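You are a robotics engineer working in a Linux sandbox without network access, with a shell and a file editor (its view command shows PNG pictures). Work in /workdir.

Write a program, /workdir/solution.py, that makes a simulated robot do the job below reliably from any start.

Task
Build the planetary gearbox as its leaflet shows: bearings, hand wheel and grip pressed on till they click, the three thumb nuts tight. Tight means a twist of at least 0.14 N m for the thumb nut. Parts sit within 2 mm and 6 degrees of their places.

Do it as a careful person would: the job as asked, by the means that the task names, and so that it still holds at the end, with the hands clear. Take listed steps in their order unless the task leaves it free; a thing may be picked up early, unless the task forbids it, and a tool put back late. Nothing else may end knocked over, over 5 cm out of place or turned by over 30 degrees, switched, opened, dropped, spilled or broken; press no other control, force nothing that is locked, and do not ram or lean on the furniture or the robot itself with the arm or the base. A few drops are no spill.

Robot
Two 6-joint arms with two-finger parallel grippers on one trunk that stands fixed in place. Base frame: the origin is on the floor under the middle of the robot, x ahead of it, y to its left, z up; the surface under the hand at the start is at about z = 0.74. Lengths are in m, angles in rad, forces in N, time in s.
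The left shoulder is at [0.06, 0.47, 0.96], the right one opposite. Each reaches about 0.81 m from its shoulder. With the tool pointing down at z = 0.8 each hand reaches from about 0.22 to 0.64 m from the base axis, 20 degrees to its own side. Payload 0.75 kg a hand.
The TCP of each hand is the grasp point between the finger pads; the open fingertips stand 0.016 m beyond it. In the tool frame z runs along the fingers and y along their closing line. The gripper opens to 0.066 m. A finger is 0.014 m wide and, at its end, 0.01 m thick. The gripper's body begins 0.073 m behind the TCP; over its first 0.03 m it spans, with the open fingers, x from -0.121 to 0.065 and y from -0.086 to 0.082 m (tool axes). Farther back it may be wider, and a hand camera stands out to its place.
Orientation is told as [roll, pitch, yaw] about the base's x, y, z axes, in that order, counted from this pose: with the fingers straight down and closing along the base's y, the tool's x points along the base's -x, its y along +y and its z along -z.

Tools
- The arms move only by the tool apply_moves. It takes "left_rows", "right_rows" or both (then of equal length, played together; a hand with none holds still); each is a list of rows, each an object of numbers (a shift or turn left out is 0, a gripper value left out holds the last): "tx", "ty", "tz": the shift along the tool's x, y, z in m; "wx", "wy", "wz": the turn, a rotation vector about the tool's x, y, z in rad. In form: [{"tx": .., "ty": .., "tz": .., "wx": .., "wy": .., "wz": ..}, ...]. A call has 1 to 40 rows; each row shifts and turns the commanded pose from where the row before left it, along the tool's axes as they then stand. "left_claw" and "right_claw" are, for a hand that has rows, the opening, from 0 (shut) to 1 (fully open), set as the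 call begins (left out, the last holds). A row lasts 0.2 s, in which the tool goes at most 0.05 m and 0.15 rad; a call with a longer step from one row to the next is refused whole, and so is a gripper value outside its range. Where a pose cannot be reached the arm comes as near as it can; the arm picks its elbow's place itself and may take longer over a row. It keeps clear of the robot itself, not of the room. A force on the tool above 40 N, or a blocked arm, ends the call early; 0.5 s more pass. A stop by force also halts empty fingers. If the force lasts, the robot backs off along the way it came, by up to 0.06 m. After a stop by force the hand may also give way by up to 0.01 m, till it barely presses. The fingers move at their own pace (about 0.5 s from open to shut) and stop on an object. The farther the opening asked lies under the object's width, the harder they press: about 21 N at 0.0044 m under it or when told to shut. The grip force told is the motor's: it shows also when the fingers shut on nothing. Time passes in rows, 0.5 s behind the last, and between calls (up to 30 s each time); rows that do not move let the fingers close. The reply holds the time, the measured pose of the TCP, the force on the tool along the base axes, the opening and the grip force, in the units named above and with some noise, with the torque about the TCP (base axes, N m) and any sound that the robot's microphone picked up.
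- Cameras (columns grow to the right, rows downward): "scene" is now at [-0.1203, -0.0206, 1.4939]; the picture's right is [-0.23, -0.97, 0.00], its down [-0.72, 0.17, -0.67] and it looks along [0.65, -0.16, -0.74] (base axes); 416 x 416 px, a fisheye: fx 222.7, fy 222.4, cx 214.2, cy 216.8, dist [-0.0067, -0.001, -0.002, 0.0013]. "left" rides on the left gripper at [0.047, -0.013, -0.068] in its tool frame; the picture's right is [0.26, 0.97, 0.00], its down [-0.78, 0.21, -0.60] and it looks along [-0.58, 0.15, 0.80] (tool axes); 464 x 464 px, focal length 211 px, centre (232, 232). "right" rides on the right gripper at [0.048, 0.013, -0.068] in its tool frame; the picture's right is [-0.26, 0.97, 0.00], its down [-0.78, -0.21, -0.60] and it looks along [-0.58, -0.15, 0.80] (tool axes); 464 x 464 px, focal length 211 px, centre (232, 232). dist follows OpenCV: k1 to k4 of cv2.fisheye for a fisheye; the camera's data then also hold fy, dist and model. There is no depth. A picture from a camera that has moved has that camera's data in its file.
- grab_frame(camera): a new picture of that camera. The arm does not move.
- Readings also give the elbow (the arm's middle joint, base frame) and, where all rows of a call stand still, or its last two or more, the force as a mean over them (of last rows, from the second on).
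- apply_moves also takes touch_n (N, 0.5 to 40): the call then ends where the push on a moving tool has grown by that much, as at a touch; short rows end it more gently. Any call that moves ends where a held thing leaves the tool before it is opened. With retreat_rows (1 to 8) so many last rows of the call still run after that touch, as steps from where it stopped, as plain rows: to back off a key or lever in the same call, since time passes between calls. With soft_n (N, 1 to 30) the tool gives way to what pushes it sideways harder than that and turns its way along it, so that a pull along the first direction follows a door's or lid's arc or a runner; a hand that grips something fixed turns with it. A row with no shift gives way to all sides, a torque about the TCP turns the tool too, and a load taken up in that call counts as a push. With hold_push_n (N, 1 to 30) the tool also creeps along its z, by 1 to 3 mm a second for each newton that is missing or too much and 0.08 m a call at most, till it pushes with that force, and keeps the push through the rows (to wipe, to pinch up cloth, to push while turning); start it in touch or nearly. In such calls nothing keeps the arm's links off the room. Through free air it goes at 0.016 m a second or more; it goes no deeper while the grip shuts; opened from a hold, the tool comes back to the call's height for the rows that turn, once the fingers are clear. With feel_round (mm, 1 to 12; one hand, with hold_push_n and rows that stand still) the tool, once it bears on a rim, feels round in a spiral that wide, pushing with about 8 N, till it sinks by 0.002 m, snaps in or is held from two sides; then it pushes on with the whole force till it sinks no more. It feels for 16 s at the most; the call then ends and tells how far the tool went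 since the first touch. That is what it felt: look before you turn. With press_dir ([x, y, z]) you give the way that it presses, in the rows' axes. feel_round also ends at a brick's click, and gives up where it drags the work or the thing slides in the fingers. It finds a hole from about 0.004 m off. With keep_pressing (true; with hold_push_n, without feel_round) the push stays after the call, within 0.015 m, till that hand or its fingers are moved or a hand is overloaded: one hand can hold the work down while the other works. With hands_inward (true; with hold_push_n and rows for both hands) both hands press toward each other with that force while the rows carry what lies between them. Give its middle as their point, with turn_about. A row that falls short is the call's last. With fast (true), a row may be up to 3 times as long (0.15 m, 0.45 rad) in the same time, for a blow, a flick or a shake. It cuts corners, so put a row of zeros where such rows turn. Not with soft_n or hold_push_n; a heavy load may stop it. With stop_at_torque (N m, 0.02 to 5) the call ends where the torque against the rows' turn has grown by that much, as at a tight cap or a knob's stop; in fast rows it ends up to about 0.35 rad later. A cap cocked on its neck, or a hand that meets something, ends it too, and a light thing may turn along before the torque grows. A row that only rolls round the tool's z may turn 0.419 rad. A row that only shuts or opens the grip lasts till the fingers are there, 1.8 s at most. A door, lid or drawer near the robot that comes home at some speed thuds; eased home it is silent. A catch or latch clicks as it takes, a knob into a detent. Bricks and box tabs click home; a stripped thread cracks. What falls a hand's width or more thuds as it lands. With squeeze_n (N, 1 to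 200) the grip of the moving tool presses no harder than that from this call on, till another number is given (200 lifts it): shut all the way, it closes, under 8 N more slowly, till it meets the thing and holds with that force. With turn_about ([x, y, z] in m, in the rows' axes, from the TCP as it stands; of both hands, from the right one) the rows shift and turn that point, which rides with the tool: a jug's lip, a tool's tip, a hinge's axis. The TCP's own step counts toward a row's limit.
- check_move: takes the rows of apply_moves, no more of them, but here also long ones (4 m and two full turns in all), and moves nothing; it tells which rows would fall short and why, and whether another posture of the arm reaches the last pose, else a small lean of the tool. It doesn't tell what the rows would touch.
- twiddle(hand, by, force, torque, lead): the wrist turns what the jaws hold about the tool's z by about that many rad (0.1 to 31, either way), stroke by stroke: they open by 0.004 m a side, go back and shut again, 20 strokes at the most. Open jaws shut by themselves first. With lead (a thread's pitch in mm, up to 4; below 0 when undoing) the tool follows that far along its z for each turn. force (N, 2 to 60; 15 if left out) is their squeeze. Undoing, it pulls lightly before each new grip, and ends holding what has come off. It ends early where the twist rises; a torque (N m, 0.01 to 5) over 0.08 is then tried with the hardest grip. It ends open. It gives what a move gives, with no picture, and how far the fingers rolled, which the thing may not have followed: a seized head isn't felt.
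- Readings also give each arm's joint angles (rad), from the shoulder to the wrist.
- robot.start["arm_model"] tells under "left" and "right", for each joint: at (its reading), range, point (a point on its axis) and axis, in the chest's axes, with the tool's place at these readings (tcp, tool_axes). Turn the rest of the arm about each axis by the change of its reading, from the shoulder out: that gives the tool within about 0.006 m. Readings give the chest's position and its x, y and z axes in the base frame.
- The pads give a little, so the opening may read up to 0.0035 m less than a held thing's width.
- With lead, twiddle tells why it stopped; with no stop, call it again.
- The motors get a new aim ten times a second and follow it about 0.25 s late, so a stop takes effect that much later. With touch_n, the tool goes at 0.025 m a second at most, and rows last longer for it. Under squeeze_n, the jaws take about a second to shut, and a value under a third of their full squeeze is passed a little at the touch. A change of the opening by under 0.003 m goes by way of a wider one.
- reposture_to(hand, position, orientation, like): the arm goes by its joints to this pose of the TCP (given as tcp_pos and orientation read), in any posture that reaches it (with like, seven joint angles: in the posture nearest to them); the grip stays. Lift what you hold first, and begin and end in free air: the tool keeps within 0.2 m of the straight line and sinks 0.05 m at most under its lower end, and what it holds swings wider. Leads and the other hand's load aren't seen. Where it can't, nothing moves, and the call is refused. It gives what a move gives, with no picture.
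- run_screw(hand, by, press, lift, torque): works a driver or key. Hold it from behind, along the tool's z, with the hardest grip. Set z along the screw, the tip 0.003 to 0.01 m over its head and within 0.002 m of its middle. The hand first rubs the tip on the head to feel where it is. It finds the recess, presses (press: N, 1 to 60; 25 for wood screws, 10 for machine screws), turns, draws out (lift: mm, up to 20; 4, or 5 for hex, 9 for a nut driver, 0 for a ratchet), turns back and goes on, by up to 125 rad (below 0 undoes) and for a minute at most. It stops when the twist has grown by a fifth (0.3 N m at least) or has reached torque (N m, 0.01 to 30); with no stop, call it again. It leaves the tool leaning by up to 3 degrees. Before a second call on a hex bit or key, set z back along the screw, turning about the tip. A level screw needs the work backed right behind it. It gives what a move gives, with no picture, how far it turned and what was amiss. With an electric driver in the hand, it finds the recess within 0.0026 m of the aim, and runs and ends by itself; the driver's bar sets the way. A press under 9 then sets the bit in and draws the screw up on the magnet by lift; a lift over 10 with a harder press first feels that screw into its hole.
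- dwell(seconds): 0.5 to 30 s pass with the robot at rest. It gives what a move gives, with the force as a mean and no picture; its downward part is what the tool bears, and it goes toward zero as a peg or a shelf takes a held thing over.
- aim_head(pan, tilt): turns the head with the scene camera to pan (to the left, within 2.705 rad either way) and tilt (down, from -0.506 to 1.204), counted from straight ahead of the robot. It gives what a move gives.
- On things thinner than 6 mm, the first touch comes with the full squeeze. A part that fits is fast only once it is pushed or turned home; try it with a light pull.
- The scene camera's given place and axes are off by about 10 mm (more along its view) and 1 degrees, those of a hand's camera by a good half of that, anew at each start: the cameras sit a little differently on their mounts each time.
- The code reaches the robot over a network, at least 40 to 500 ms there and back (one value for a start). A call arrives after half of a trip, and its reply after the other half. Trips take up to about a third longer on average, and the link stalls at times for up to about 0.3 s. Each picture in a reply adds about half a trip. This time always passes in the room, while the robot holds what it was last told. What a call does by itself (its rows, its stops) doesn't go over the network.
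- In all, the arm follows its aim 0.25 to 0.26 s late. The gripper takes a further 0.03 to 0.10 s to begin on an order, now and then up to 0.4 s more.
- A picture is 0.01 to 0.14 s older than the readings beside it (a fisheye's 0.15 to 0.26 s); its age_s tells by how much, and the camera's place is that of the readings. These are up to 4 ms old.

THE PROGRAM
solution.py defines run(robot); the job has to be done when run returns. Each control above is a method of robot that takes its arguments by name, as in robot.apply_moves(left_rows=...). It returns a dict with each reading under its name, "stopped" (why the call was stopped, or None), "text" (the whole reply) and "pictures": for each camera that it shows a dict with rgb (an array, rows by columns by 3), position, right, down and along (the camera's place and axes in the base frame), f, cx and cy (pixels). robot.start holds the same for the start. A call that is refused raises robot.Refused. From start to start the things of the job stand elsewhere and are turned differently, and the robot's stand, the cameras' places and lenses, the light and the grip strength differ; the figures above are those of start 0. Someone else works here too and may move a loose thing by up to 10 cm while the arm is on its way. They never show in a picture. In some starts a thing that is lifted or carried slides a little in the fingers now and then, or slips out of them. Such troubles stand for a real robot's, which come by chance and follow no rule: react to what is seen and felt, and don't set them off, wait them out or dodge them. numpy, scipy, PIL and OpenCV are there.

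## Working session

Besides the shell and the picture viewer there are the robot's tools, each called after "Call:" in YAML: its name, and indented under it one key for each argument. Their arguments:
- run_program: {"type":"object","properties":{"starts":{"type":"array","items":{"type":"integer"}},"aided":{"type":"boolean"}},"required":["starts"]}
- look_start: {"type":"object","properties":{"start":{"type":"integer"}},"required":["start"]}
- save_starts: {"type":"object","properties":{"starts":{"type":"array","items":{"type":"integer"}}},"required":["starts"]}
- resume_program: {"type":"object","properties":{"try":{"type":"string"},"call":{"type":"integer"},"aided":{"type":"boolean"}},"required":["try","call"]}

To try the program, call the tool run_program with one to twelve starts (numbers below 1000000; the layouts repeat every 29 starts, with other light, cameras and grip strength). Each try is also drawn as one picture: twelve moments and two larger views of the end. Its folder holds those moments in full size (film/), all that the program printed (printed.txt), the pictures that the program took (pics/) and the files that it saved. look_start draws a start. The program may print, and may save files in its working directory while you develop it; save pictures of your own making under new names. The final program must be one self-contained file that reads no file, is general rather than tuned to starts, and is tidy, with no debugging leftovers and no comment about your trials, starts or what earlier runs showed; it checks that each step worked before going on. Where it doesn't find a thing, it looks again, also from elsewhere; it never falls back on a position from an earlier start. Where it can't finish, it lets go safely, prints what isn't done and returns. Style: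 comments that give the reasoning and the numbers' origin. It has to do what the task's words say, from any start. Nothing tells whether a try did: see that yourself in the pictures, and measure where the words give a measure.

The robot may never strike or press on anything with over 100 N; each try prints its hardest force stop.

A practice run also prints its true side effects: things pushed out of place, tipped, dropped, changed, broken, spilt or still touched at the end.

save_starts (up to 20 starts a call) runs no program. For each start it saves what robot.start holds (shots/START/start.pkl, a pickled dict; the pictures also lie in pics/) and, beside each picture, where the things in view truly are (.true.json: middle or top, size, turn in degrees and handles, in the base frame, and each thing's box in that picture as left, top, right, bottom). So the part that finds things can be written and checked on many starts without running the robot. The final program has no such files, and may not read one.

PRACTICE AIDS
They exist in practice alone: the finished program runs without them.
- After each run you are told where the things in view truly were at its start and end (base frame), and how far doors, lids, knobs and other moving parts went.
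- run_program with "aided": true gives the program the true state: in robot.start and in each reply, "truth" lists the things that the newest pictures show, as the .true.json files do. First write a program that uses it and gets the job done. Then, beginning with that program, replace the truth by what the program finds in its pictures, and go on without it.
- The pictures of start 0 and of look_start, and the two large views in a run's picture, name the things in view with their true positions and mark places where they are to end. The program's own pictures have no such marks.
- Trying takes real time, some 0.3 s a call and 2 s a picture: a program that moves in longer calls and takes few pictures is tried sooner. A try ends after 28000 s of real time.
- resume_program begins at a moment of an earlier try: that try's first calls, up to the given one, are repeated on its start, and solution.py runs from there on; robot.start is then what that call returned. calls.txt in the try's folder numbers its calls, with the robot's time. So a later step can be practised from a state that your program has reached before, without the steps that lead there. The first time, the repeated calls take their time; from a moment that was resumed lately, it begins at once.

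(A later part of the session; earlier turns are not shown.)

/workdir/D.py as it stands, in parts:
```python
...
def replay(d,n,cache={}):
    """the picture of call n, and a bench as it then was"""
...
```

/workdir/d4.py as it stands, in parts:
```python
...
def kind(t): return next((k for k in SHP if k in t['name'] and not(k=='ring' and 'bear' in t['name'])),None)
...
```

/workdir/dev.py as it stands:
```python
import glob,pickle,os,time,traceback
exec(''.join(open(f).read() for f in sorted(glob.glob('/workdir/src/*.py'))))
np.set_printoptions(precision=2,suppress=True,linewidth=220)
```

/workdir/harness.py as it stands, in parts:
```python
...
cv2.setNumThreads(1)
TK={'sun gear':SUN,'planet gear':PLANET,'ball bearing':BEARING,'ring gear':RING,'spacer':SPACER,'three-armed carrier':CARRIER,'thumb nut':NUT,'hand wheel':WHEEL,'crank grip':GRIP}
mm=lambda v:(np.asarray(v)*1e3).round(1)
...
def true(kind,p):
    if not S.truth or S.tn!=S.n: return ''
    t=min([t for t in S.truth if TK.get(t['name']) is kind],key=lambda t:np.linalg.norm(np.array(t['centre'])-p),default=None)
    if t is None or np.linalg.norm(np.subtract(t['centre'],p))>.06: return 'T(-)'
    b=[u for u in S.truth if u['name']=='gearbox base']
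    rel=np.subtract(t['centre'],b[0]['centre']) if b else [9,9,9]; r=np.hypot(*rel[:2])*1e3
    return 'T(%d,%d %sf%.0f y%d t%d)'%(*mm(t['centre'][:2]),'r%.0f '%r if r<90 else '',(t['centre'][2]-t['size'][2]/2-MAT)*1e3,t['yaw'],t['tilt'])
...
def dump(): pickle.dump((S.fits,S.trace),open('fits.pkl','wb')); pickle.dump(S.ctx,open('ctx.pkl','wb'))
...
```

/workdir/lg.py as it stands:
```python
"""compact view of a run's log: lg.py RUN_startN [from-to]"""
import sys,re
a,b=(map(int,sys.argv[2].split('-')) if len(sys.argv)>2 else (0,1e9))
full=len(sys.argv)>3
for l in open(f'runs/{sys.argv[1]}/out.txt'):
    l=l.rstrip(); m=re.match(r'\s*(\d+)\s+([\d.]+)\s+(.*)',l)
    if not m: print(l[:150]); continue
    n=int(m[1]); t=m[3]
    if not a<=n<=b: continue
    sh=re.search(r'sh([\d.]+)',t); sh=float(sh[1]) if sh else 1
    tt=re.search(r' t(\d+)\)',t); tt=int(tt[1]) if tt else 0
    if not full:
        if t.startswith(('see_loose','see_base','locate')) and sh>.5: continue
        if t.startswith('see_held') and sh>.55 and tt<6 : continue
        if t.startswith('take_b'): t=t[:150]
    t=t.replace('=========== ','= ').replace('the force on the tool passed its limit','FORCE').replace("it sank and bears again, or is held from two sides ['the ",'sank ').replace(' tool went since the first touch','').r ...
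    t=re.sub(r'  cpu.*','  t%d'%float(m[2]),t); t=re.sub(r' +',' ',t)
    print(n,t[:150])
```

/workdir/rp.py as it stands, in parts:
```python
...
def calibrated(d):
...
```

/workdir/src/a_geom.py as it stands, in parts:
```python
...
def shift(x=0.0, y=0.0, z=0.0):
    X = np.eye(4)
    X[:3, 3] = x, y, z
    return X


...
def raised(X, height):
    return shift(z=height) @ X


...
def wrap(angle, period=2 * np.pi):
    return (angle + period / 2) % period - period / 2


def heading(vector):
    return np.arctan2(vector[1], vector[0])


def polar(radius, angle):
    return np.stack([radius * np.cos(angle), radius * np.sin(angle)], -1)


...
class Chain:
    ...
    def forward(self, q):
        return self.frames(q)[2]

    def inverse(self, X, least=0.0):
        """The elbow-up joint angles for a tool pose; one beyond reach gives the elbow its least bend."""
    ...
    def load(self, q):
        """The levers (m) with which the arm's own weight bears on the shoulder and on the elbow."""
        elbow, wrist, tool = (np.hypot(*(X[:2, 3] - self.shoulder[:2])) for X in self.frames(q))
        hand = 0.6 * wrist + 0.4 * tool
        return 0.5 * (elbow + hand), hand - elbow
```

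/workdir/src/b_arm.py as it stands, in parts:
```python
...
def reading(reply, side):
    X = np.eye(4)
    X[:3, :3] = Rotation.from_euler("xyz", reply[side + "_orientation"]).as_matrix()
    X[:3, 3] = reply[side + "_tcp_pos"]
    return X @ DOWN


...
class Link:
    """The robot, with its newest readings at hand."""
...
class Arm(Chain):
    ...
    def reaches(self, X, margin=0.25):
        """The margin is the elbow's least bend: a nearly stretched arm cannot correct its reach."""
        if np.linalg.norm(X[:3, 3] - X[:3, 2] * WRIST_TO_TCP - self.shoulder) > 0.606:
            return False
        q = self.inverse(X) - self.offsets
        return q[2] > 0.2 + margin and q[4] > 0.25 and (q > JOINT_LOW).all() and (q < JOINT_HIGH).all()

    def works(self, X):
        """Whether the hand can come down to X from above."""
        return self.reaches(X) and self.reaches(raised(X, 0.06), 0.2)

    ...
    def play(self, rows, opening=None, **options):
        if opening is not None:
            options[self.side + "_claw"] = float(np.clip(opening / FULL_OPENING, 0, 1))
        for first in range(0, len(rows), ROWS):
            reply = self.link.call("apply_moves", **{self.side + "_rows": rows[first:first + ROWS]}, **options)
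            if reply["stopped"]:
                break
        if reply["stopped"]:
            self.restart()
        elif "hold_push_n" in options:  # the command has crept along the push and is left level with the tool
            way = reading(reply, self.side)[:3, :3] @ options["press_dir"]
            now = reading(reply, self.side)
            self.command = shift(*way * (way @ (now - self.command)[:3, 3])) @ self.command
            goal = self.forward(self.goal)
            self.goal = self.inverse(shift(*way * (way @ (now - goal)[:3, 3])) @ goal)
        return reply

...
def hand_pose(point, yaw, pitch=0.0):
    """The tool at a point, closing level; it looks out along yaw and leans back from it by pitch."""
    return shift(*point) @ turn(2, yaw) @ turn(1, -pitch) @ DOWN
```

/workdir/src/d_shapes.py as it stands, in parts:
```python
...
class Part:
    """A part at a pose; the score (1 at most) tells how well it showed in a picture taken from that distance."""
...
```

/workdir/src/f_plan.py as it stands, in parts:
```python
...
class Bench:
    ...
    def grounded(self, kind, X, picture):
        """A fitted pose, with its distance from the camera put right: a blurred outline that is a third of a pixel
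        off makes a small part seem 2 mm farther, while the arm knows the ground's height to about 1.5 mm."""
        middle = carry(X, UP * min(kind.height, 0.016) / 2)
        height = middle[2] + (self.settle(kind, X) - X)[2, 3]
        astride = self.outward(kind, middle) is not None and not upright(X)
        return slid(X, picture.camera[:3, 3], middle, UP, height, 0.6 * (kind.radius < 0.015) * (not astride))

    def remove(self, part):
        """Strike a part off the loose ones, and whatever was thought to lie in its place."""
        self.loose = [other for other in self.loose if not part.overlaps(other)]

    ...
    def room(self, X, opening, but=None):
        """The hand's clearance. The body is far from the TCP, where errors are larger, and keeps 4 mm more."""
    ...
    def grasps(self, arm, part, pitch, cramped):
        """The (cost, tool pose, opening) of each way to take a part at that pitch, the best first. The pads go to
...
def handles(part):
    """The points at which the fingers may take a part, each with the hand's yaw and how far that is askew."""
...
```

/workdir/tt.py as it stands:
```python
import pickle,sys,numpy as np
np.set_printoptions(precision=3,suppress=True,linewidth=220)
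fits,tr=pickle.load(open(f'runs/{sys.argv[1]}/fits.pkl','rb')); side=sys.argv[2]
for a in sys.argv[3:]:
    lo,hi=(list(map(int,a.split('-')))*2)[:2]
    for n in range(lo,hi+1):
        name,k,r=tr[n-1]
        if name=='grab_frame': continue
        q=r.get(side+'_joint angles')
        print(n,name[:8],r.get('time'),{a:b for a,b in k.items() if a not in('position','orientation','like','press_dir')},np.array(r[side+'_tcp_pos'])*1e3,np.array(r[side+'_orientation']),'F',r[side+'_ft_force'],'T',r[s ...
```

```bash
cd /workdir; python3 tt.py 022_start10 right 325-348 375-397 | sed -E 's/apply_mo//; s/\{[^}]*\}//' | cut -c1-190;  S=400 C=4 H=130 python3 ovb.py 022_start10:328 022_start10:333 022_start10:338 022_start10:343 022_start10:377 022_start10:382 022_start10:397 022_start10:411
```

```text
325  528.2  [426.2   2.8 893.7] [-0.043 -0.04   0.895] F [-10.7, -15.1, -1.3] T [0.18, -0.18, -0.05] w 0.0208 [ 0.927  1.103  0.297 -0.045  1.703  0.024] 
326 repostur 529.3  [424.4   1.1 872. ] [-0.044 -0.011  0.899] F [17.1, 22.8, -2.0] T [-0.34, 0.13, -0.01] w 0.0208 [ 0.927  1.115  0.344 -0.044  1.674  0.023] 
327  530.7  [427.6   5.  849.4] [-0.044 -0.045  0.902] F [24.4, 31.6, -0.9] T [-0.15, 0.19, -0.03] w 0.0208 [ 0.927  1.07   0.511 -0.044  1.517  0.026] 
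329  534.4  [429.6   1.3 821.3] [-0.049 -0.028  0.902] F [10.3, 13.6, 13.4] T [-0.31, 0.46, -0.07] w 0.0208 [ 0.922  1.098  0.548 -0.049  1.468  0.024] 
330  537.2  [427.7   2.7 822.3] [-0.045 -0.043  0.9  ] F [5.1, 7.0, 5.1] T [-0.25, 0.32, -0.02] w 0.0208 [ 0.925  1.073  0.595 -0.047  1.431  0.031] 
331  539.9  [428.6   3.7 824.1] [-0.047 -0.044  0.906] F [7.0, 9.9, 4.8] T [-0.25, 0.29, 0.0] w 0.0208 [ 0.925  1.082  0.572 -0.049  1.445  0.024] 
332  542.7  [427.8   3.3 829.1] [-0.045 -0.053  0.897] F [6.6, 7.7, 5.6] T [-0.26, 0.31, -0.06] w 0.0208 [ 0.925  1.056  0.606 -0.047  1.429  0.033] 
334  545.9  [424.   -2.  825.8] [-0.061  0.031  0.892] F [7.5, 10.1, 2.9] T [-0.29, 0.33, -0.03] w 0.0208 [ 0.93   1.175  0.382 -0.059  1.62   0.033] 
335  548.6  [424.5  -2.3 827.3] [-0.058  0.04   0.894] F [-12.8, -15.5, 0.8] T [0.42, -0.19, 0.03] w 0.0208 [ 0.929  1.211  0.304 -0.056  1.67   0.028] 
336  551.4  [424.5  -2.4 829.9] [-0.056  0.03   0.892] F [5.6, 7.4, 5.4] T [-0.26, 0.27, -0.01] w 0.0208 [ 0.927  1.164  0.387 -0.054  1.621  0.031] 
337  554.2  [424.3  -2.2 831.2] [-0.058  0.04   0.892] F [-13.3, -15.9, 3.0] T [0.41, -0.21, -0.01] w 0.0208 [ 0.929  1.213  0.288 -0.058  1.682  0.03 ] 
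339  557.6  [414.3 -16.6 821.4] [-0.057  0.122  0.888] F [-18.2, -22.6, 1.0] T [0.33, -0.11, -0.01] w 0.0208 [ 0.925  1.182  0.387 -0.052  1.698  0.03 ] 
340  560.3  [414.5 -16.2 826.9] [-0.06   0.117  0.897] F [-3.1, -3.2, 4.1] T [-0.09, 0.19, -0.05] w 0.0208 [ 0.927  1.169  0.391 -0.056  1.698  0.023] 
341  563.0  [414.  -16.  821.3] [-0.056  0.129  0.895] F [4.0, 5.9, 2.4] T [-0.27, 0.28, -0.04] w 0.0208 [ 0.927  1.216  0.318 -0.052  1.738  0.023] 
342  565.8  [413.4 -18.3 814.4] [-0.059  0.139  0.892] F [-12.4, -15.9, -0.6] T [0.13, -0.15, 0.01] w 0.0208 [ 0.927  1.21   0.358 -0.056  1.717  0.024] 
344  569.1  [411.5  -9.9 842.1] [-0.045  0.1    0.904] F [8.2, 14.1, 18.6] T [-0.11, 0.84, 0.06] w 0.0208 [ 0.934  1.173  0.333 -0.044  1.737  0.021] 
345  572.0  [416.6 -17.7 823.9] [-0.059  0.12   0.888] F [1.0, 2.3, 6.0] T [-0.27, 0.32, -0.04] w 0.0208 [ 0.922  1.185  0.372 -0.056  1.709  0.026] 
346  574.8  [412.4 -21.4 805.3] [-0.06   0.155  0.89 ] F [-0.1, 1.4, -0.8] T [0.06, 0.11, 0.02] w 0.0208 [ 0.925  1.215  0.38  -0.056  1.705  0.026] 
347  577.5  [415.6 -16.2 826.4] [-0.063  0.122  0.889] F [-13.5, -16.4, 1.5] T [0.11, 0.04, 0.0] w 0.0208 [ 0.927  1.211  0.312 -0.059  1.745  0.026] 
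375 repostur 618.0  [425.4   1.5 890.7] [-0.049 -0.04   0.859] F [4.8, 5.5, 3.3] T [-0.09, 0.17, 0.05] w 0.0211 [ 0.929  1.072  0.37  -0.052  1.663  0.065] 
376  619.4  [426.7   2.9 844.3] [-0.052 -0.028  0.864] F [11.2, 13.8, 3.9] T [-0.33, 0.15, -0.02] w 0.0211 [ 0.929  1.089  0.49  -0.054  1.538  0.066] 
378  622.8  [428.1   1.1 826.3] [-0.052  0.007  0.866] F [0.7, 2.3, 2.8] T [-0.1, 0.22, -0.04] w 0.0211 [ 0.925  1.182  0.365 -0.052  1.606  0.058] 
379  625.5  [426.5   1.3 837.2] [-0.05   0.002  0.861] F [-2.0, -1.5, 3.8] T [-0.26, 0.32, 0.0] w 0.0211 [ 0.927  1.152  0.389 -0.051  1.607  0.063] 
380  628.5  [427.9   1.7 833.3] [-0.047  0.01   0.859] F [-11.3, -13.5, 2.7] T [0.4, -0.16, -0.01] w 0.0211 [ 0.923  1.213  0.279 -0.047  1.663  0.061] 
381  631.2  [426.2  -0.5 830.7] [-0.049  0.017  0.86 ] F [-13.2, -16.5, 2.3] T [-0.24, 0.33, -0.06] w 0.0211 [ 0.925  1.176  0.361 -0.049  1.625  0.061] 
383  634.5  [425.7   0.3 825.2] [-0.047  0.014  0.859] F [9.1, 12.8, 2.6] T [-0.26, 0.33, -0.03] w 0.0211 [ 0.925  1.168  0.398 -0.047  1.595  0.066] 
384  637.3  [428.    1.5 835.7] [-0.052  0.     0.866] F [-0.4, -0.6, 4.8] T [-0.17, 0.26, -0.05] w 0.0211 [ 0.925  1.161  0.377 -0.052  1.607  0.058] 
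385  640.0  [426.4   1.1 830.7] [-0.049  0.014  0.862] F [-8.7, -9.7, 2.3] T [-0.07, 0.15, -0.04] w 0.0211 [ 0.925  1.185  0.342 -0.047  1.632  0.059] 
386  642.8  [426.8   0.7 832.5] [-0.047  0.009  0.86 ] F [6.0, 7.9, 3.4] T [-0.24, 0.31, 0.03] w 0.0211 [ 0.925  1.168  0.374 -0.047  1.613  0.061] 
388  646.2  [426.9   1.  832.9] [-0.051  0.007  0.86 ] F [2.4, 2.6, 4.0] T [-0.27, 0.35, -0.03] w 0.0211 [ 0.927  1.171  0.365 -0.051  1.618  0.063] 
389  649.0  [426.3   1.1 831.2] [-0.051  0.012  0.864] F [-15.3, -20.0, 1.0] T [0.16, -0.04, 0.01] w 0.0211 [ 0.927  1.18   0.354 -0.049  1.625  0.059] 
390  651.7  [427.2   1.6 835.6] [-0.047  0.002  0.862] F [2.3, 2.1, 4.7] T [-0.29, 0.32, -0.03] w 0.0211 [ 0.925  1.161  0.375 -0.047  1.611  0.059] 
391  654.4  [426.2   0.6 831. ] [-0.047  0.009  0.862] F [6.0, 8.2, 5.2] T [-0.24, 0.32, -0.04] w 0.0211 [ 0.925  1.161  0.393 -0.047  1.602  0.061] 
393  657.7  [426.9   0.7 829.2] [-0.047  0.013  0.862] F [-17.3, -21.4, 1.1] T [0.18, -0.01, -0.03] w 0.0211 [ 0.925  1.178  0.361 -0.047  1.618  0.059] 
394  660.5  [427.5   2.  831.8] [-0.047  0.005  0.86 ] F [4.6, 7.1, 4.6] T [-0.28, 0.33, -0.06] w 0.0211 [ 0.925  1.176  0.36  -0.047  1.616  0.061] 
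395  663.5  [426.8   0.4 831.2] [-0.05   0.009  0.866] F [-16.5, -22.3, -0.3] T [0.35, -0.11, -0.01] w 0.0211 [ 0.925  1.162  0.389 -0.051  1.602  0.058] 
396  666.3  [427.4   0.9 830. ] [-0.047  0.016  0.864] F [5.2, 6.6, 3.1] T [-0.27, 0.29, -0.03] w 0.0211 [ 0.923  1.206  0.304 -0.047  1.649  0.054] 
```

View /workdir/v/a.png

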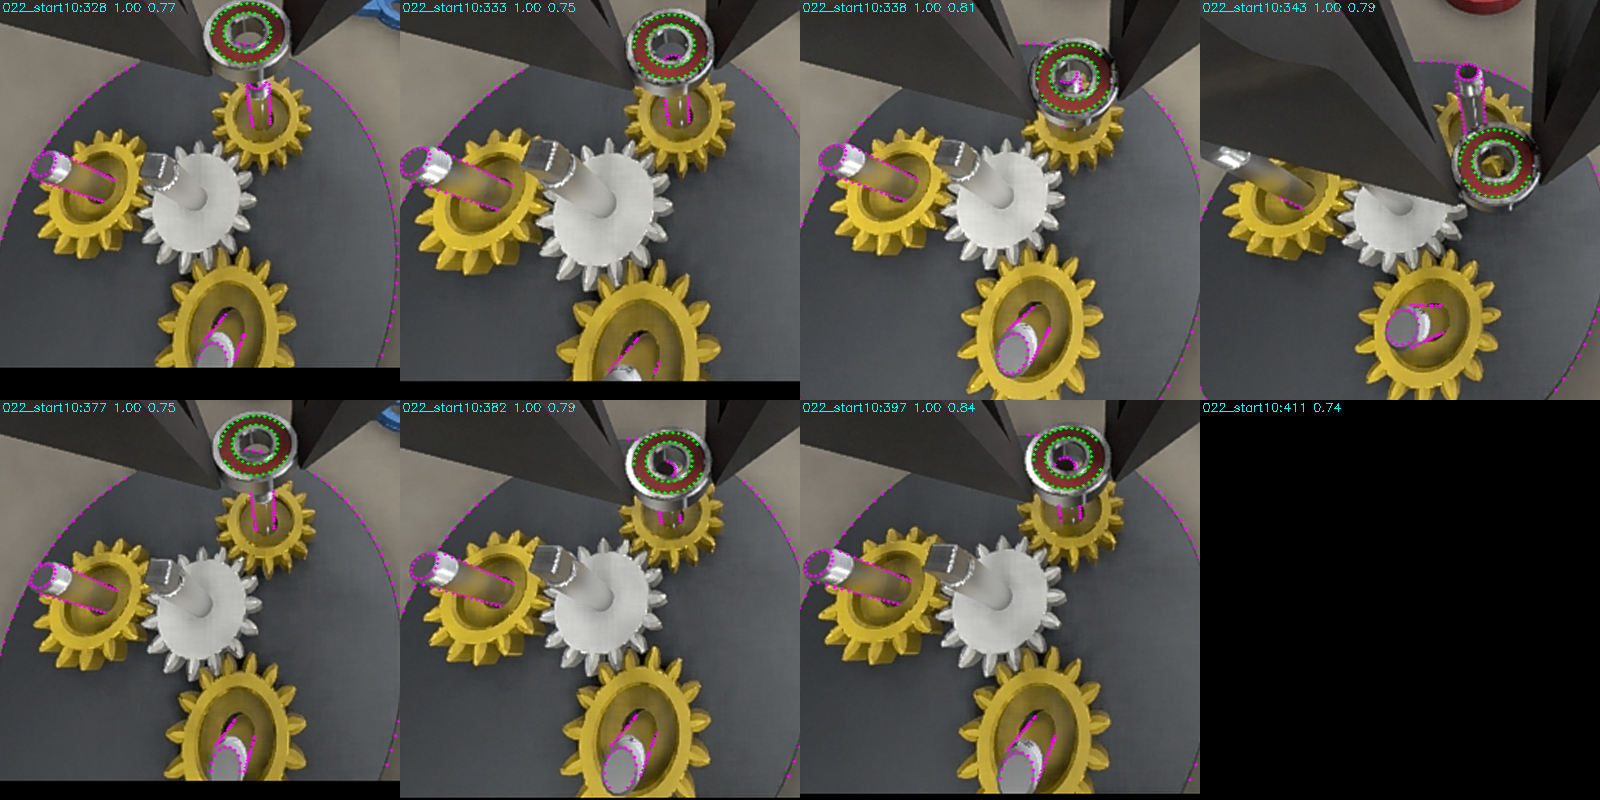

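```bash
cd /workdir; cat > t_l.py <<'E'
from dev import *
import glob,json
for s in range(20):
    T=[]
    for f in glob.glob(f'shots/{s}/pics/*.true.json'):
        j=json.load(open(f)); T+= j if isinstance(j,list) else j.get('things',[])
    b=[t for t in T if t['name']=='gearbox base']
    if not b: print(s,'none'); continue
    b=b[0]; c=np.array(b.get('centre',b.get('middle')))[:2]; P=c+polar(.0375,np.radians(b.get('yaw',b.get('turn',0))+90)+np.arange(3)*2*np.pi/3)
    d=np.array([[np.linalg.norm(p-[.06,y]) for p in P] for y in(.47,-.47)]).min(0)
    car=[np.round(t['centre'][:2],2).tolist() for t in T if 'carrier' in t['name']][:1]
    print(s,c.round(3),b['yaw'],np.sort(d).round(3),'carrier',car)
E
python3 t_l.py; python3 lg.py 022_start17 1040-1100 1 | cut -c1-130
```

```text
0 [0.34 0.11] -1.0 [0.43 0.45 0.49] carrier [[0.54, 0.05]]
1 [0.35 0.02] 83.0 [0.51 0.52 0.55] carrier [[0.51, -0.09]]
2 [0.4  0.22] -91.0 [0.39 0.43 0.46] carrier [[0.58, -0.08]]
3 [0.39 0.01] -90.0 [0.53 0.54 0.59] carrier [[0.55, 0.05]]
4 [0.43 0.06] -90.0 [0.52 0.57 0.58] carrier [[0.63, 0.07]]
5 [0.34 0.01] 86.0 [0.52 0.53 0.53] carrier [[0.31, 0.18]]
6 [0.34 0.08] -74.0 [0.44 0.49 0.5 ] carrier [[0.54, 0.0]]
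7 [0.39 0.1 ] -90.0 [0.45 0.5  0.51] carrier [[0.53, 0.03]]
8 [ 0.39 -0.  ] -90.0 [0.54 0.54 0.6 ] carrier [[0.57, -0.06]]
9 [0.39 0.02] -89.0 [0.52 0.55 0.58] carrier [[0.55, 0.02]]
10 [ 0.39 -0.  ] -91.0 [0.54 0.54 0.59] carrier [[0.55, -0.03]]
11 [0.4  0.14] -89.0 [0.44 0.48 0.5 ] carrier [[0.5, 0.31]]
12 [0.36 0.05] -15.0 [0.49 0.5  0.55] carrier [[0.51, 0.08]]
13 [0.4  0.12] -93.0 [0.45 0.49 0.51] carrier [[0.57, 0.16]]
14 [0.43 0.15] -90.0 [0.46 0.5  0.52] carrier [[0.59, 0.16]]
15 [0.39 0.2 ] -90.0 [0.39 0.43 0.45] carrier [[0.54, 0.2]]
16 [0.34 0.02] 54.0 [0.5  0.52 0.54] carrier [[0.57, 0.0]]
17 [0.45 0.04] 85.0 [0.55 0.57 0.62] carrier [[0.61, -0.03]]
18 [0.43 0.1 ] -90.0 [0.49 0.53 0.55] carrier [[0.63, 0.12]]
19 [0.43 0.06] -90.0 [0.52 0.57 0.58] carrier [[0.58, 0.05]]
the fingers did not get down beside the spacer
the spacer has turned in the fingers
the spacer is no longer where it was
the spacer has turned in the fingers
the spacer is no longer where it was
the spacer could not be brought into a hold that suits its seat
the spacer could not be brought into a hold that suits its seat
the fingers' opening does not fit the spacer
the fingers' opening does not fit the spacer
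1040 see_held [-4.4 -0.6 8.4] t141.0 f52.6 sh0.43 w12.6 T(510,261 f35 y-32 t90)
1040 set_down
1044 see_held [6. 1.1 2.5] t98.1 f46.0 sh0.33 T(547,349 f29 y80 t141)
1047 ! row 1 (left hand): FORCE at 40 N (the readings are from a []
1052 locate [552. 346.7 747.7] t0 sh0.83 sc0.86 T(555,346 f0 y75 t180)
1052 plan left lean0.15 z19.2
1056 see_loose [552.6 347.5 748.5] t0 sh0.66
1059 see_loose [553. 347.4 748.5] t1 sh0.67
1063 see_held [ 3. 0.1 11.6] t0.4 f45.3 sh0.89 w12.9 T(554,349 f42 y68 t178)
1067 see_held [ 2.9 0. 11.8] t1.2 f87.4 sh0.76 T(460,3 r37 f85 y29 t178)
1071 see_held [ 2.8 -0. 11.9] t0.7 f71.4 sh0.79 T(464,4 r38 f71 y29 t179)
1071 line_up [ 0. -0.4 43.8] lean0.14 q2 0.62
1074 see_held [ 2.8 -0. 12. ] t1.5 f51.3 sh0.68 T(465,4 r38 f51 y29 t179)
1074 passes True gate34 [ 0.5 -0.6 23.7] F-0.5
1081 sight [ 0.1 0.1 -1.2] t0.9 y55 sh0.48 T(464,4 r38 f27 y28 t180)
1085 sight [0.7 0.4 0.5] t3.3 y55 sh0.54 T(464,4 r38 f27 y28 t180)
1089 sight [ 0. 0.1 -1.3] t1.1 y56 sh0.40 T(464,4 r38 f27 y28 t180)
1089 build = carrier t1874
1096 locate [620.4 -31. 748.7] t1 sh0.76 sc0.98 T(612,-29 f0 y75 t0)
no hand can get at this carrier
1096 recover
1099 search
no hand can get at this carrier
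no hand can get at this carrier
no hand can get at this carrier
no hand can get at this carrier
no hand can get at this carrier
no hand can get at this carrier
no hand can get at this carrier
Stopped: the carrier could not be fitted. Not fitted: carrier, ball bearing, thumb nut, thumb nut, thumb nut, spacer, hand wheel, 
```

```bash
cd /workdir; cat > t_l.py <<'E'
from dev import *
import glob,json
for s in range(20):
    T=[]
    for f in glob.glob(f'shots/{s}/pics/*.true.json'):
        j=json.load(open(f))
        for t in (j if isinstance(j,list) else j.get('things',[])):
            if not any(t['name']==u['name'] and np.linalg.norm(np.subtract(t['centre'],u['centre']))<.004 for u in T): T.append(t)
    b=[t for t in T if t['name']=='gearbox base'][0]; c=np.array(b['centre'])[:2]; P=polar(.0375,np.radians(b['yaw']+90)+np.arange(3)*2*np.pi/3)
    far=lambda c:np.array([[np.linalg.norm(p+c-[.06,y]) for p in P] for y in(.47,-.47)]).min(0).max()
    if far(c)<.55: continue
    O=[t for t in T if t is not b and max(t['size'][:2])<.2]
    mat=[t for t in T if .6<max(t['size'][:2])<.8]
    out=[]
    for late in (0,1):
        Q=[t for t in O if not late or t['name'] in('thumb nut','hand wheel','crank grip','spacer')]
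        gapf=lambda c:min(np.linalg.norm(c-t['centre'][:2])-max(t['size'][:2])/2-.075 for t in Q)
        best=(far(c),0,0)
        for a in np.arange(0,360,10):
            for d in np.arange(.005,.051,.005):
                q=c+polar(d,np.radians(a))
                if gapf(q)<.008: break
                best=min(best,(far(q)+d*.1,d,a))
        out.append('gap %.0f -> %.3f d%.0f a%d'%(gapf(c)*1e3,best[0]-best[1]*.1,best[1]*1e3,best[2]))
    print(s,len(O),c,'%.3f'%far(c),out,[(t['centre'][:2],t['yaw']) for t in mat][:1])
E
python3 t_l.py
```

```text
3 15 [0.39 0.01] 0.590 ['gap 41 -> 0.540 d50 a130', 'gap 104 -> 0.540 d50 a130'] []
4 15 [0.43 0.06] 0.585 ['gap 40 -> 0.535 d50 a130', 'gap 40 -> 0.535 d50 a130'] []
8 15 [ 0.39 -0.  ] 0.597 ['gap 42 -> 0.547 d50 a230', 'gap 155 -> 0.547 d50 a230'] []
9 15 [0.39 0.02] 0.582 ['gap 29 -> 0.532 d50 a130', 'gap 100 -> 0.532 d50 a130'] []
10 15 [ 0.39 -0.  ] 0.594 ['gap 22 -> 0.552 d50 a130', 'gap 22 -> 0.552 d50 a130'] []
12 15 [0.36 0.05] 0.552 ['gap 34 -> 0.502 d50 a130', 'gap 77 -> 0.502 d50 a130'] []
17 15 [0.45 0.04] 0.616 ['gap 23 -> 0.566 d50 a130', 'gap 60 -> 0.566 d50 a130'] []
18 15 [0.43 0.1 ] 0.551 ['gap 41 -> 0.501 d50 a140', 'gap 52 -> 0.501 d50 a140'] []
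19 15 [0.43 0.06] 0.585 ['gap 26 -> 0.535 d50 a130', 'gap 69 -> 0.535 d50 a130'] []
```

```bash
cd /workdir; cat > t_c.py <<'E'
from rp import *
import sys
d='022_start17'; job,R,picture,order,later=calibrated(d)
p,b,C,f,T=replay(d,1096); job.bench=b; job.arm=job.arms[1]
b.clutter[:]=False
part=Part(CARRIER,b.grounded(CARRIER,f[0][4],p)); print(part.pose[:3,3],np.degrees(heading(part.pose[:,0])),'mat',b.mat[:2,3],[(q.kind.name[:5],q.pose[:2,3].round(2),round(q.score,2)) for q in b.loose])
b.remove(part); b.loose.append(part)
for pitch in (.4,.5,.6,.7,.8,.85):
    for arm in job.arms:
        g=b.grasps(arm,part,pitch,True)
        n=[arm.reaches(hand_pose(pt,yaw,pitch)@shift(*-PAD)) for pt,yaw,a in handles(part)]
        print(pitch,arm.side,sum(n),[round(x[0],2) for x in g[:3]])
arm=job.arms[1]
for pt,yaw,a in handles(part):
    X=hand_pose(pt,yaw,.7)@shift(*-PAD)
    if np.linalg.norm(X[:3,3]-X[:3,2]*.2-arm.shoulder)<.606: print(pt.round(3),round(wrap(yaw),2),a,arm.inverse(X).round(2),arm.works(X),round(b.room(X,.029,part)*1e3,1))
E
python3 t_c.py
```

```text
[ 0.62 -0.03  0.75] 44.711756015958784 mat [0.49 0.06] [('carri', array([ 0.62, -0.03]), np.float32(0.99)), ('hand ', array([0.34, 0.33]), np.float32(0.97)), ('thumb', array([0.33, 0.26]), np.float32(0.94)), ('thumb', array([0.47, 0.21]), np.float32(0.92)), ('ball ', array([ 0.46, -0.24]), np.float32(0.9)), ('thumb', array([0.61, 0.08]), np.float32(0.84)), ('grip', array([0.61, 0.12]), np.float32(0.82)), ('grip', array([0.34, 0.37]), np.float32(0.74)), ('space', array([0.31, 0.09]), np.float32(0.68)), ('ball ', array([ 0.29, -0.33]), np.float32(0.67)), ('ball ', array([0.29, 0.31]), np.float32(0.66)), ('ball ', array([0.29, 0.47]), np.float32(0.65)), ('grip', array([0.31, 0.06]), np.float32(0.62)), ('ball ', array([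 0.29, -0.18]), np.float32(0.59)), ('ball ', array([0.29, 0.15]), np.float32(0.56)), ('ball ', array([0.29, 0.11]), np.float32(0.54)), ('grip', array([0.31, 0.01]), np.float32(0.54)), ('space', array([ 0.49, -0.5 ]), np.float32(0.51)), ('space', array([0.66, 0.53]), np.float32(0.51)), ('sun g', array([ 0.45, -0.47]), np.float32(0.43)), ('space', array([0.68, 0.53]), np.float32(0.39)), ('space', array([0.73, 0.24]), np.float32(0.39)), ('sun g', array([ 0.32, -0.48]), np.float32(0.39)), ('space', array([0.68, 0.48]), np.float32(0.37))]
0.4 left 0 []
0.4 right 0 []
0.5 left 0 []
0.5 right 0 []
0.6 left 0 []
0.6 right 0 []
0.7 left 0 []
0.7 right 0 []
0.8 left 0 []
0.8 right 1 []
0.85 left 0 []
0.85 right 1 []
[ 0.64 -0.02  0.76] 0.78 0 [ 0.64  1.35  0.38  0.13  0.72 -0.21] False 14.4
[ 0.64 -0.02  0.76] 0.6 0.18 [ 0.68  1.34  0.41 -0.08  0.7   0.13] False 2.2
[ 0.6  -0.03  0.76] 0.13 0.4 [ 0.81  1.23  0.63 -0.6   0.8   1.  ] False -0.1
```

```bash
cd /workdir; cat t_far.py | head -20; cat > t_l2.py <<'E'
from dev import *
import glob,json
rows=[]
for s in range(20):
    T=[]
    for f in glob.glob(f'shots/{s}/pics/*.true.json'):
        j=json.load(open(f))
        for t in (j if isinstance(j,list) else j.get('things',[])):
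            if not any(t['name']==u['name'] and np.linalg.norm(np.subtract(t['centre'],u['centre']))<.004 for u in T): T.append(t)
    for t in T:
        d=min(np.linalg.norm(np.array(t['centre'][:2])-[.06,y]) for y in(.47,-.47)); rows.append((round(d,3),s,t['name'],t['centre'][:2],t['tilt']))
rows.sort(reverse=True); print(*rows[:14],sep='\n'); print(*rows[-6:],sep='\n')
E
python3 t_l2.py; python3 - <<'E'
import pickle,numpy as np
for s in (3,10,12,15,17,31,36,37,40,42,45,47):
    c=pickle.load(open(f'/workdir/runs/022_start{s}/ctx.pkl','rb')); C=c[min(c)]; m=C['mat']; print(s,m[:2,3].round(3),round(np.degrees(np.arctan2(m[1,0],m[0,0])),1),(np.linalg.inv(m)@C['base'])[:2,3].round(3))
E
```

```text
from rp import *
job,R,picture,order,later=calibrated('021_start15')
for n in (206,273,340,407):
    p,b,C,F,T=replay('021_start15',n); X=[f for f in F if f[1]=='locate'][0][4]
    part=min(b.loose,key=lambda q:np.linalg.norm(q.pose[:3,3]-X[:3,3])); part.pose=X
    print(n,'axis',X[:3,2],[(q.kind.name[:4],round(q.score,2),(q.middle*1e3).round()) for q in b.loose if q.score>.7 and np.linalg.norm(q.middle-part.middle)<.16])
    for arm in job.arms:
        for pitch in (.7,.8,.85,.9):
            out=[]
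            for point,yaw,askew in handles(part):
                Y=hand_pose(point,yaw,pitch)@shift(*-PAD)
                if arm.reaches(Y,.05): out.append('y%d a%.2f q%.2f/%.2f r%.0f'%(np.degrees(wrap(yaw)),askew,arm.inverse(Y)[2],arm.inverse(raised(Y,.06))[2],b.room(raised(Y,.003),.05,part)*1e3))
            if n==206: print(' ',arm.side,pitch,out,len(b.grasps(arm,part,pitch,True)))
for arm in job.arms:
    print(arm.offsets)
    for pitch in (.6,.7,.8,.85,.9):
        for dy in (0,.35,.7):
            Y=hand_pose(part.middle,heading(part.middle-arm.shoulder)-dy*arm.sense,pitch)@shift(*-PAD); print(arm.side,pitch,dy,round(np.linalg.norm(Y[:3,3]-Y[:3,2]*WRIST_TO_TCP-arm.shoulder),3),arm.inverse(Y),arm.reaches(Y),arm.works(Y))
    break
print([(round(y,2),round(a,2)) for _,y,a in handles(part)][:10])
(np.float64(0.714), 15, 'planet gear', [0.604, 0.007], 23)
(np.float64(0.706), 17, 'three-armed carrier', [0.611, -0.029], 0)
(np.float64(0.706), 12, 'spacer', [0.615, 0.033], 0)
(np.float64(0.706), 9, 'spacer', [0.624, -0.045], 90)
(np.float64(0.7), 6, 'spacer', [0.62, -0.05], 0)
(np.float64(0.696), 4, 'three-armed carrier', [0.632, 0.074], 0)
(np.float64(0.694), 11, 'planet gear', [0.588, 0.019], 0)
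(np.float64(0.693), 16, 'three-armed carrier', [0.574, 0.005], 0)
(np.float64(0.689), 12, 'planet gear', [0.593, -0.034], 0)
(np.float64(0.68), 15, 'spacer', [0.624, 0.091], 0)
(np.float64(0.677), 7, 'spacer', [0.611, 0.076], 0)
(np.float64(0.676), 19, 'spacer', [0.578, -0.036], 0)
(np.float64(0.672), 14, 'planet gear', [0.599, 0.068], 0)
(np.float64(0.672), 13, 'spacer', [0.584, 0.049], 0)
(np.float64(0.276), 5, 'sun gear', [0.299, 0.331], 0)
(np.float64(0.253), 1, 'thumb nut', [0.283, 0.35], 0)
(np.float64(0.246), 3, 'planet gear', [0.279, -0.357], 16)
(np.float64(0.237), 15, 'sun gear', [0.287, 0.538], 0)
(np.float64(0.233), 15, 'thumb nut', [0.27, 0.37], 10)
(np.float64(0.217), 11, 'sun gear', [0.275, 0.439], 21)
3 [0.437 0.002] -0.5 [-0.056 -0.001]
10 [ 0.443 -0.004] -1.1 [-0.056 -0.   ]
12 [0.443 0.059] 0.2 [-0.081 -0.004]
15 [0.443 0.203] 0.2 [-0.053  0.001]
17 [0.488 0.056] 0.2 [-0.042 -0.017]
31 [0.458 0.215] -1.1 [-0.056  0.001]
36 [0.44  0.107] 0.6 [-0.056  0.001]
37 [0.452 0.002] 0.9 [-0.055  0.001]
40 [0.464 0.143] 1.3 [-0.056  0.002]
42 [0.44 0.11] 0.6 [-0.044  0.017]
45 [0.446 0.002] 0.2 [-0.107  0.013]
47 [0.491 0.104] 0.2 [-0.056  0.003]
```

```bash
cd /workdir; sed -n 258,270p src/h_job.py; python3 lg.py 022_start15 880-995 1 | grep -v -E "^(the|Stop)" | cut -c1-130; python3 tt.py 022_start15 left 926-930 950-954 | sed -E 's/apply_mo//' | cut -c1-190;  S=400 C=4 python3 ovl.py 022_start15:921 022_start15:928 022_start15:952 022_start15:974 2>&1 | tail -1; head -12 ovl.py
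```

```text
                   for X in picture.search(kind.shape, [part.pose], lattice(10 * MM, 0.7 * MM, LEVEL), 3, others)),
                  key=lambda fit: fit.support)
        if fit.share < 0.35:
            raise Mishap(f"the {kind.name} is no longer where it was")
        part.pose = self.bench.grounded(kind, fit.pose, picture)
        return fit

    def let_go(self):
        """Open the fingers well clear of the part, and lift them off it."""
        self.arm.grip(self.arm.width + SLACK + 1.5 * MM, 3)
        self.held = None
        self.arm.rise(0.04)

880 build = thumb nut t1406
884 locate [508.7 285.8 749.5] t0 sh0.88 sc0.95 T(505,287 f0 y-77 t0)
884 plan left lean0.00 z20.1
888 see_loose [510. 286.3 748.7] t0 sh0.70
891 see_loose [509.4 285.8 748.7] t1 sh0.74
895 see_held [-1.4 0. 18.2] t1.2 f40.5 sh0.60 w23.5 T(503,287 f40 y-78 t1)
896 ! row 9 (left hand): the held thing left the tool ['heard: thud']
896 recover
903 sight [-0.3 -0.2 -0.4] t1.3 y-0 sh0.47 T(-)
907 sight [-0.4 -0.1 0.4] t0.9 y-0 sh0.35 T(-)
911 sight [ 0.1 0.1 -0.2] t0.3 y-0 sh0.43 T(-)
915 locate [279.4 244. 746.7] t37 sh0.78 sc0.97 T(-)
915 plan left lean0.60 z14.5
919 see_loose [277.8 243.3 747.1] t37 sh0.67
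920 ! ["left hand out of reach, approached as far as the arm can: row 5 (row 5: the arm would meet the robot's body; short by 0.00
921 ! ["left hand out of reach, approached as far as the arm can: row 1 (row 1: the arm would meet the robot's body; short by 0.01
922 see_loose [278.2 243.7 746.2] t38 sh0.63
923 ! ["left hand out of reach, approached as far as the arm can: row 8 (row 8: the arm would meet the robot's body; short by 0.00
924 ! ["left hand out of reach, approached as far as the arm can: row 9 (row 9: the arm would meet the robot's body; short by 0.00
925 see_loose [277.9 243.8 745.9] t36 sh0.60
926 ! ["left hand out of reach, approached as far as the arm can: row 9 (row 9: the arm would meet the robot's body; short by 0.00
927 ! ["left hand out of reach, approached as far as the arm can: row 9 (row 9: the arm would meet the robot's body; short by 0.00
928 see_loose [277.6 243.2 746.4] t37 sh0.62
929 ! ["left hand out of reach, approached as far as the arm can: row 1 (row 1: the arm would meet the robot's body; short by 0.00
930 ! ["left hand out of reach, approached as far as the arm can: row 1 (row 1: the arm would meet the robot's body; short by 0.00
930 recover
937 locate [279.7 244.4 746.5] t37 sh0.71 sc0.96 T(-)
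937 plan left lean0.50 z14.9
940 ! ["left hand out of reach, approached as far as the arm can: row 4 (row 4: the arm would meet the robot's body; short by 0.00
941 see_loose [279.1 243.7 746.8] t38 sh0.83
942 ! ["left hand out of reach, approached as far as the arm can: row 6 (row 6: the arm would meet the robot's body; short by 0.00
943 ! ["left hand out of reach, approached as far as the arm can: row 1 (row 1: the arm would meet the robot's body; short by 0.01
944 see_loose [279.2 243.8 746.3] t38 sh0.84
945 ! ["left hand out of reach, approached as far as the arm can: row 1 (row 1: the arm would meet the robot's body; short by 0.01
946 ! ["left hand out of reach, approached as far as the arm can: row 1 (row 1: the arm would meet the robot's body; short by 0.01
947 see_loose [279.2 243.7 745.9] t38 sh0.85
948 ! ["left hand out of reach, approached as far as the arm can: row 1 (row 1: the arm would meet the robot's body; short by 0.00
949 ! ["left hand out of reach, approached as far as the arm can: row 1 (row 1: the arm would meet the robot's body; short by 0.01
950 see_loose [279. 243.7 745.9] t38 sh0.83
951 ! ["left hand out of reach, approached as far as the arm can: row 1 (row 1: the arm would meet the robot's body; short by 0.01
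952 ! ["left hand out of reach, approached as far as the arm can: row 1 (row 1: the arm would meet the robot's body; short by 0.01
953 ! ["left hand out of reach, approached as far as the arm can: row 1 (row 1: the arm would meet the robot's body; short by 0.00
954 ! ["left hand out of reach, approached as far as the arm can: row 1 (row 1: the arm would meet the robot's body; short by 0.00
954 recover
961 locate [279.5 244.2 746.3] t37 sh0.86 sc0.97 T(-)
961 plan left lean0.60 z14.1
964 ! ["left hand out of reach, approached as far as the arm can: row 4 (row 4: the arm would meet the robot's body; short by 0.00
965 see_loose [277.9 243.7 746.8] t37 sh0.76
966 ! ["left hand out of reach, approached as far as the arm can: row 6 (row 6: the arm would meet the robot's body; short by 0.00
967 ! ["left hand out of reach, approached as far as the arm can: row 1 (row 1: the arm would meet the robot's body; short by 0.01
968 see_loose [278.2 243.9 746.3] t39 sh0.65
969 ! ["left hand out of reach, approached as far as the arm can: row 1 (row 1: the arm would meet the robot's body; short by 0.01
970 ! ["left hand out of reach, approached as far as the arm can: row 9 (row 9: the arm would meet the robot's body; short by 0.00
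971 see_loose [277.5 243.4 746.6] t36 sh0.68
972 ! ["left hand out of reach, approached as far as the arm can: row 9 (row 9: the arm would meet the robot's body; short by 0.00
973 ! ["left hand out of reach, approached as far as the arm can: row 9 (row 9: the arm would meet the robot's body; short by 0.00
974 see_loose [278. 243. 746.7] t38 sh0.64
975 ! ["left hand out of reach, approached as far as the arm can: row 1 (row 1: the arm would meet the robot's body; short by 0.00
976 ! ["left hand out of reach, approached as far as the arm can: row 1 (row 1: the arm would meet the robot's body; short by 0.00
976 recover
983 locate [279.1 244.6 746.4] t35 sh0.76 sc0.97 T(-)
983 plan left lean0.40 z19.0
987 see_loose [279.6 244. 745.9] t37 sh0.82
988 ! ["left hand out of reach, approached as far as the arm can: row 7 (row 7: the arm would meet the robot's body; short by 0.00
989 ! ["left hand out of reach, approached as far as the arm can: row 9 (row 9: the arm would meet the robot's body; short by 0.00
990 see_loose [279.3 243.6 746. ] t37 sh0.79
991 ! ["left hand out of reach, approached as far as the arm can: row 1 (row 1: the arm would meet the robot's body; short by 0.00
992 ! ["left hand out of reach, approached as far as the arm can: row 1 (row 1: the arm would meet the robot's body; short by 0.00
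992 recover
926  1473.5 {} [269.4 243.9 808.1] [ 0.016 -0.618  0.147] F [0.1, -1.0, 5.1] T [-0.1, 0.05, 0.02] w 0.0399 [ 1.199  0.234  2.435 -1.126  0.679  2.328] 
927  1476.0 {} [270.1 245.9 808.7] [ 0.021 -0.62   0.14 ] F [-1.0, -3.9, 5.3] T [0.22, -0.18, 0.16] w 0.0399 [ 1.196  0.229  2.44  -1.129  0.679  2.323] 
929  1477.2 {} [269.9 246.2 808.4] [ 0.023 -0.618  0.14 ] F [-0.5, -2.7, 5.3] T [0.24, -0.14, 0.17] w 0.0399 [ 1.196  0.23   2.442 -1.129  0.679  2.323] 
930  1478.1 {} [269.9 246.8 808.3] [ 0.023 -0.618  0.14 ] F [-0.6, -2.4, 5.2] T [0.21, -0.08, 0.15] w 0.0399 [ 1.196  0.23   2.442 -1.129  0.679  2.323] 
951  1507.2 {} [268.6 246.2 810.3] [-0.019  0.508 -3.095] F [-1.9, 6.7, 3.2] T [0.05, -0.01, -0.04] w 0.0391 [ 1.122  0.171  2.454 -1.018  0.565 -1.077] 
952  1508.1 {} [268.6 246.1 810.3] [-0.019  0.508 -3.095] F [-2.1, 6.1, 4.4] T [0.03, -0.03, -0.04] w 0.0391 [ 1.122  0.171  2.454 -1.018  0.565 -1.077] 
953  1509.0 {} [268.7 246.  810.4] [-0.019  0.508 -3.095] F [-1.5, 4.3, 2.7] T [0.05, -0.05, -0.03] w 0.0391 [ 1.122  0.171  2.454 -1.018  0.565 -1.077] 
954  1509.9 {} [268.8 245.9 810.5] [-0.019  0.508 -3.095] F [-2.2, 5.3, 3.2] T [0.03, -0.05, -0.02] w 0.0391 [ 1.122  0.171  2.454 -1.018  0.565 -1.077] 
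FileNotFoundError: [Errno 2] No such file or directory: 'runs/022_start15:921/fits.pkl'
"""ovl.py RUN_startN [tag|call ...]: draw logged fits on the run's pictures"""
from D import *
d=sys.argv[1]; fits,trace=pickle.load(open(f'runs/{d}/fits.pkl','rb')); SH={k.name:k for k in KINDS}; ims=[]; S=int(os.environ.get('S',230))
for (n,side),tag,cam,name,X,share in fits:
    if not(any(a==tag or a==str(n) and tag!='base' or a=='b%d'%n and tag=='base' or a==tag+':'+name.split()[-1] for a in sys.argv[2:])): continue
    f=pic_file(d,n,trace); rgb=cv2.imread(f)[...,::-1]; p=Picture(rgb,cam,np.zeros((SIZE,SIZE),np.uint8))
    shape=BASE if name=='base' else SHAFT_END if name=='square' else SH[name].shape; uv=p.project(carry(X,p.visible(shape,X)[0]))
    c=(uv.max(0)+uv.min(0))/2; h=min(232,max(20,np.ptp(uv,axis=0).max()*float(os.environ.get('Z',.8)))); im,M=crop(rgb,c,h,S); im2=im.copy(); dots(im2,M,uv)
    ims+=[label(im,'%d %s'%(n,tag)),label(im2,'%.2f'%share)][int(os.environ.get('ONE',0)):]
sheet(ims[:48],min(8,len(ims)))
```

```bash
cd /workdir; grep -c "out of reach" runs/02[12]_start*/out.txt | grep -v ":0"; grep -h -o -E "row [0-9]+: [^;]*" runs/02[12]_start*/out.txt | sed -E 's/row [0-9]+: //' | sort | uniq -c; cp solution.py /tmp/loader.py
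cat > solution.py <<'E'
import sys
sys.path.insert(0,'/workdir')
from dev import *
import pickle
def run(robot):
    link=Link(robot); rng=np.random.default_rng(int(abs(robot.start['left_tcp_pos'][0])*1e4)); out=[]
    for side in ('left','right'):
        arm=Arm(link,side); now=reading(link.reply,side); n=0
        while n<260:
            p=np.array([rng.uniform(.23,.34),-arm.sense*rng.uniform(-.15,.55),rng.uniform(.757,.79)]); yaw=rng.uniform(-np.pi,np.pi); pitch=rng.uniform(-.55,.85)
            X=hand_pose(p,yaw,pitch)
            if not arm.works(X): continue
            n+=1; rows=[]; A=now; qa,qb=arm.inverse(now),arm.inverse(raised(X,.2),.3)
            for B in [arm.forward(qa+(qb-qa)*t) for t in (.33,.66,1)]+[X]:
                s=gap(inv(A)@B,np.eye(4)); rows.append(dict(zip(("wx","wy","wz","tx","ty","tz"),map(float,s)))); A=B
            try: t=robot.check_move(**{side+'_rows':rows})['text']
            except robot.Refused as e: t='REFUSED '+str(e)
            out.append((side,p,yaw,pitch,X,t))
    pickle.dump(out,open('body.pkl','wb')); print(out[0][-1][:300])
E
cat /tmp/loader.py
```

```text
runs/021_start1/out.txt:1
runs/021_start5/out.txt:3
runs/022_start12/out.txt:2
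runs/022_start15/out.txt:59
runs/022_start17/out.txt:2
runs/022_start45/out.txt:3
runs/022_start47/out.txt:2
      1 joint 6 at its end (1 is at the shoulder)
      3 the arm can't take that pose from this posture
      1 the arm is stretched
     67 the arm would meet the robot's body
import sys; sys.path.insert(0,'/workdir')
from harness import *
def run(robot): main(robot)
```

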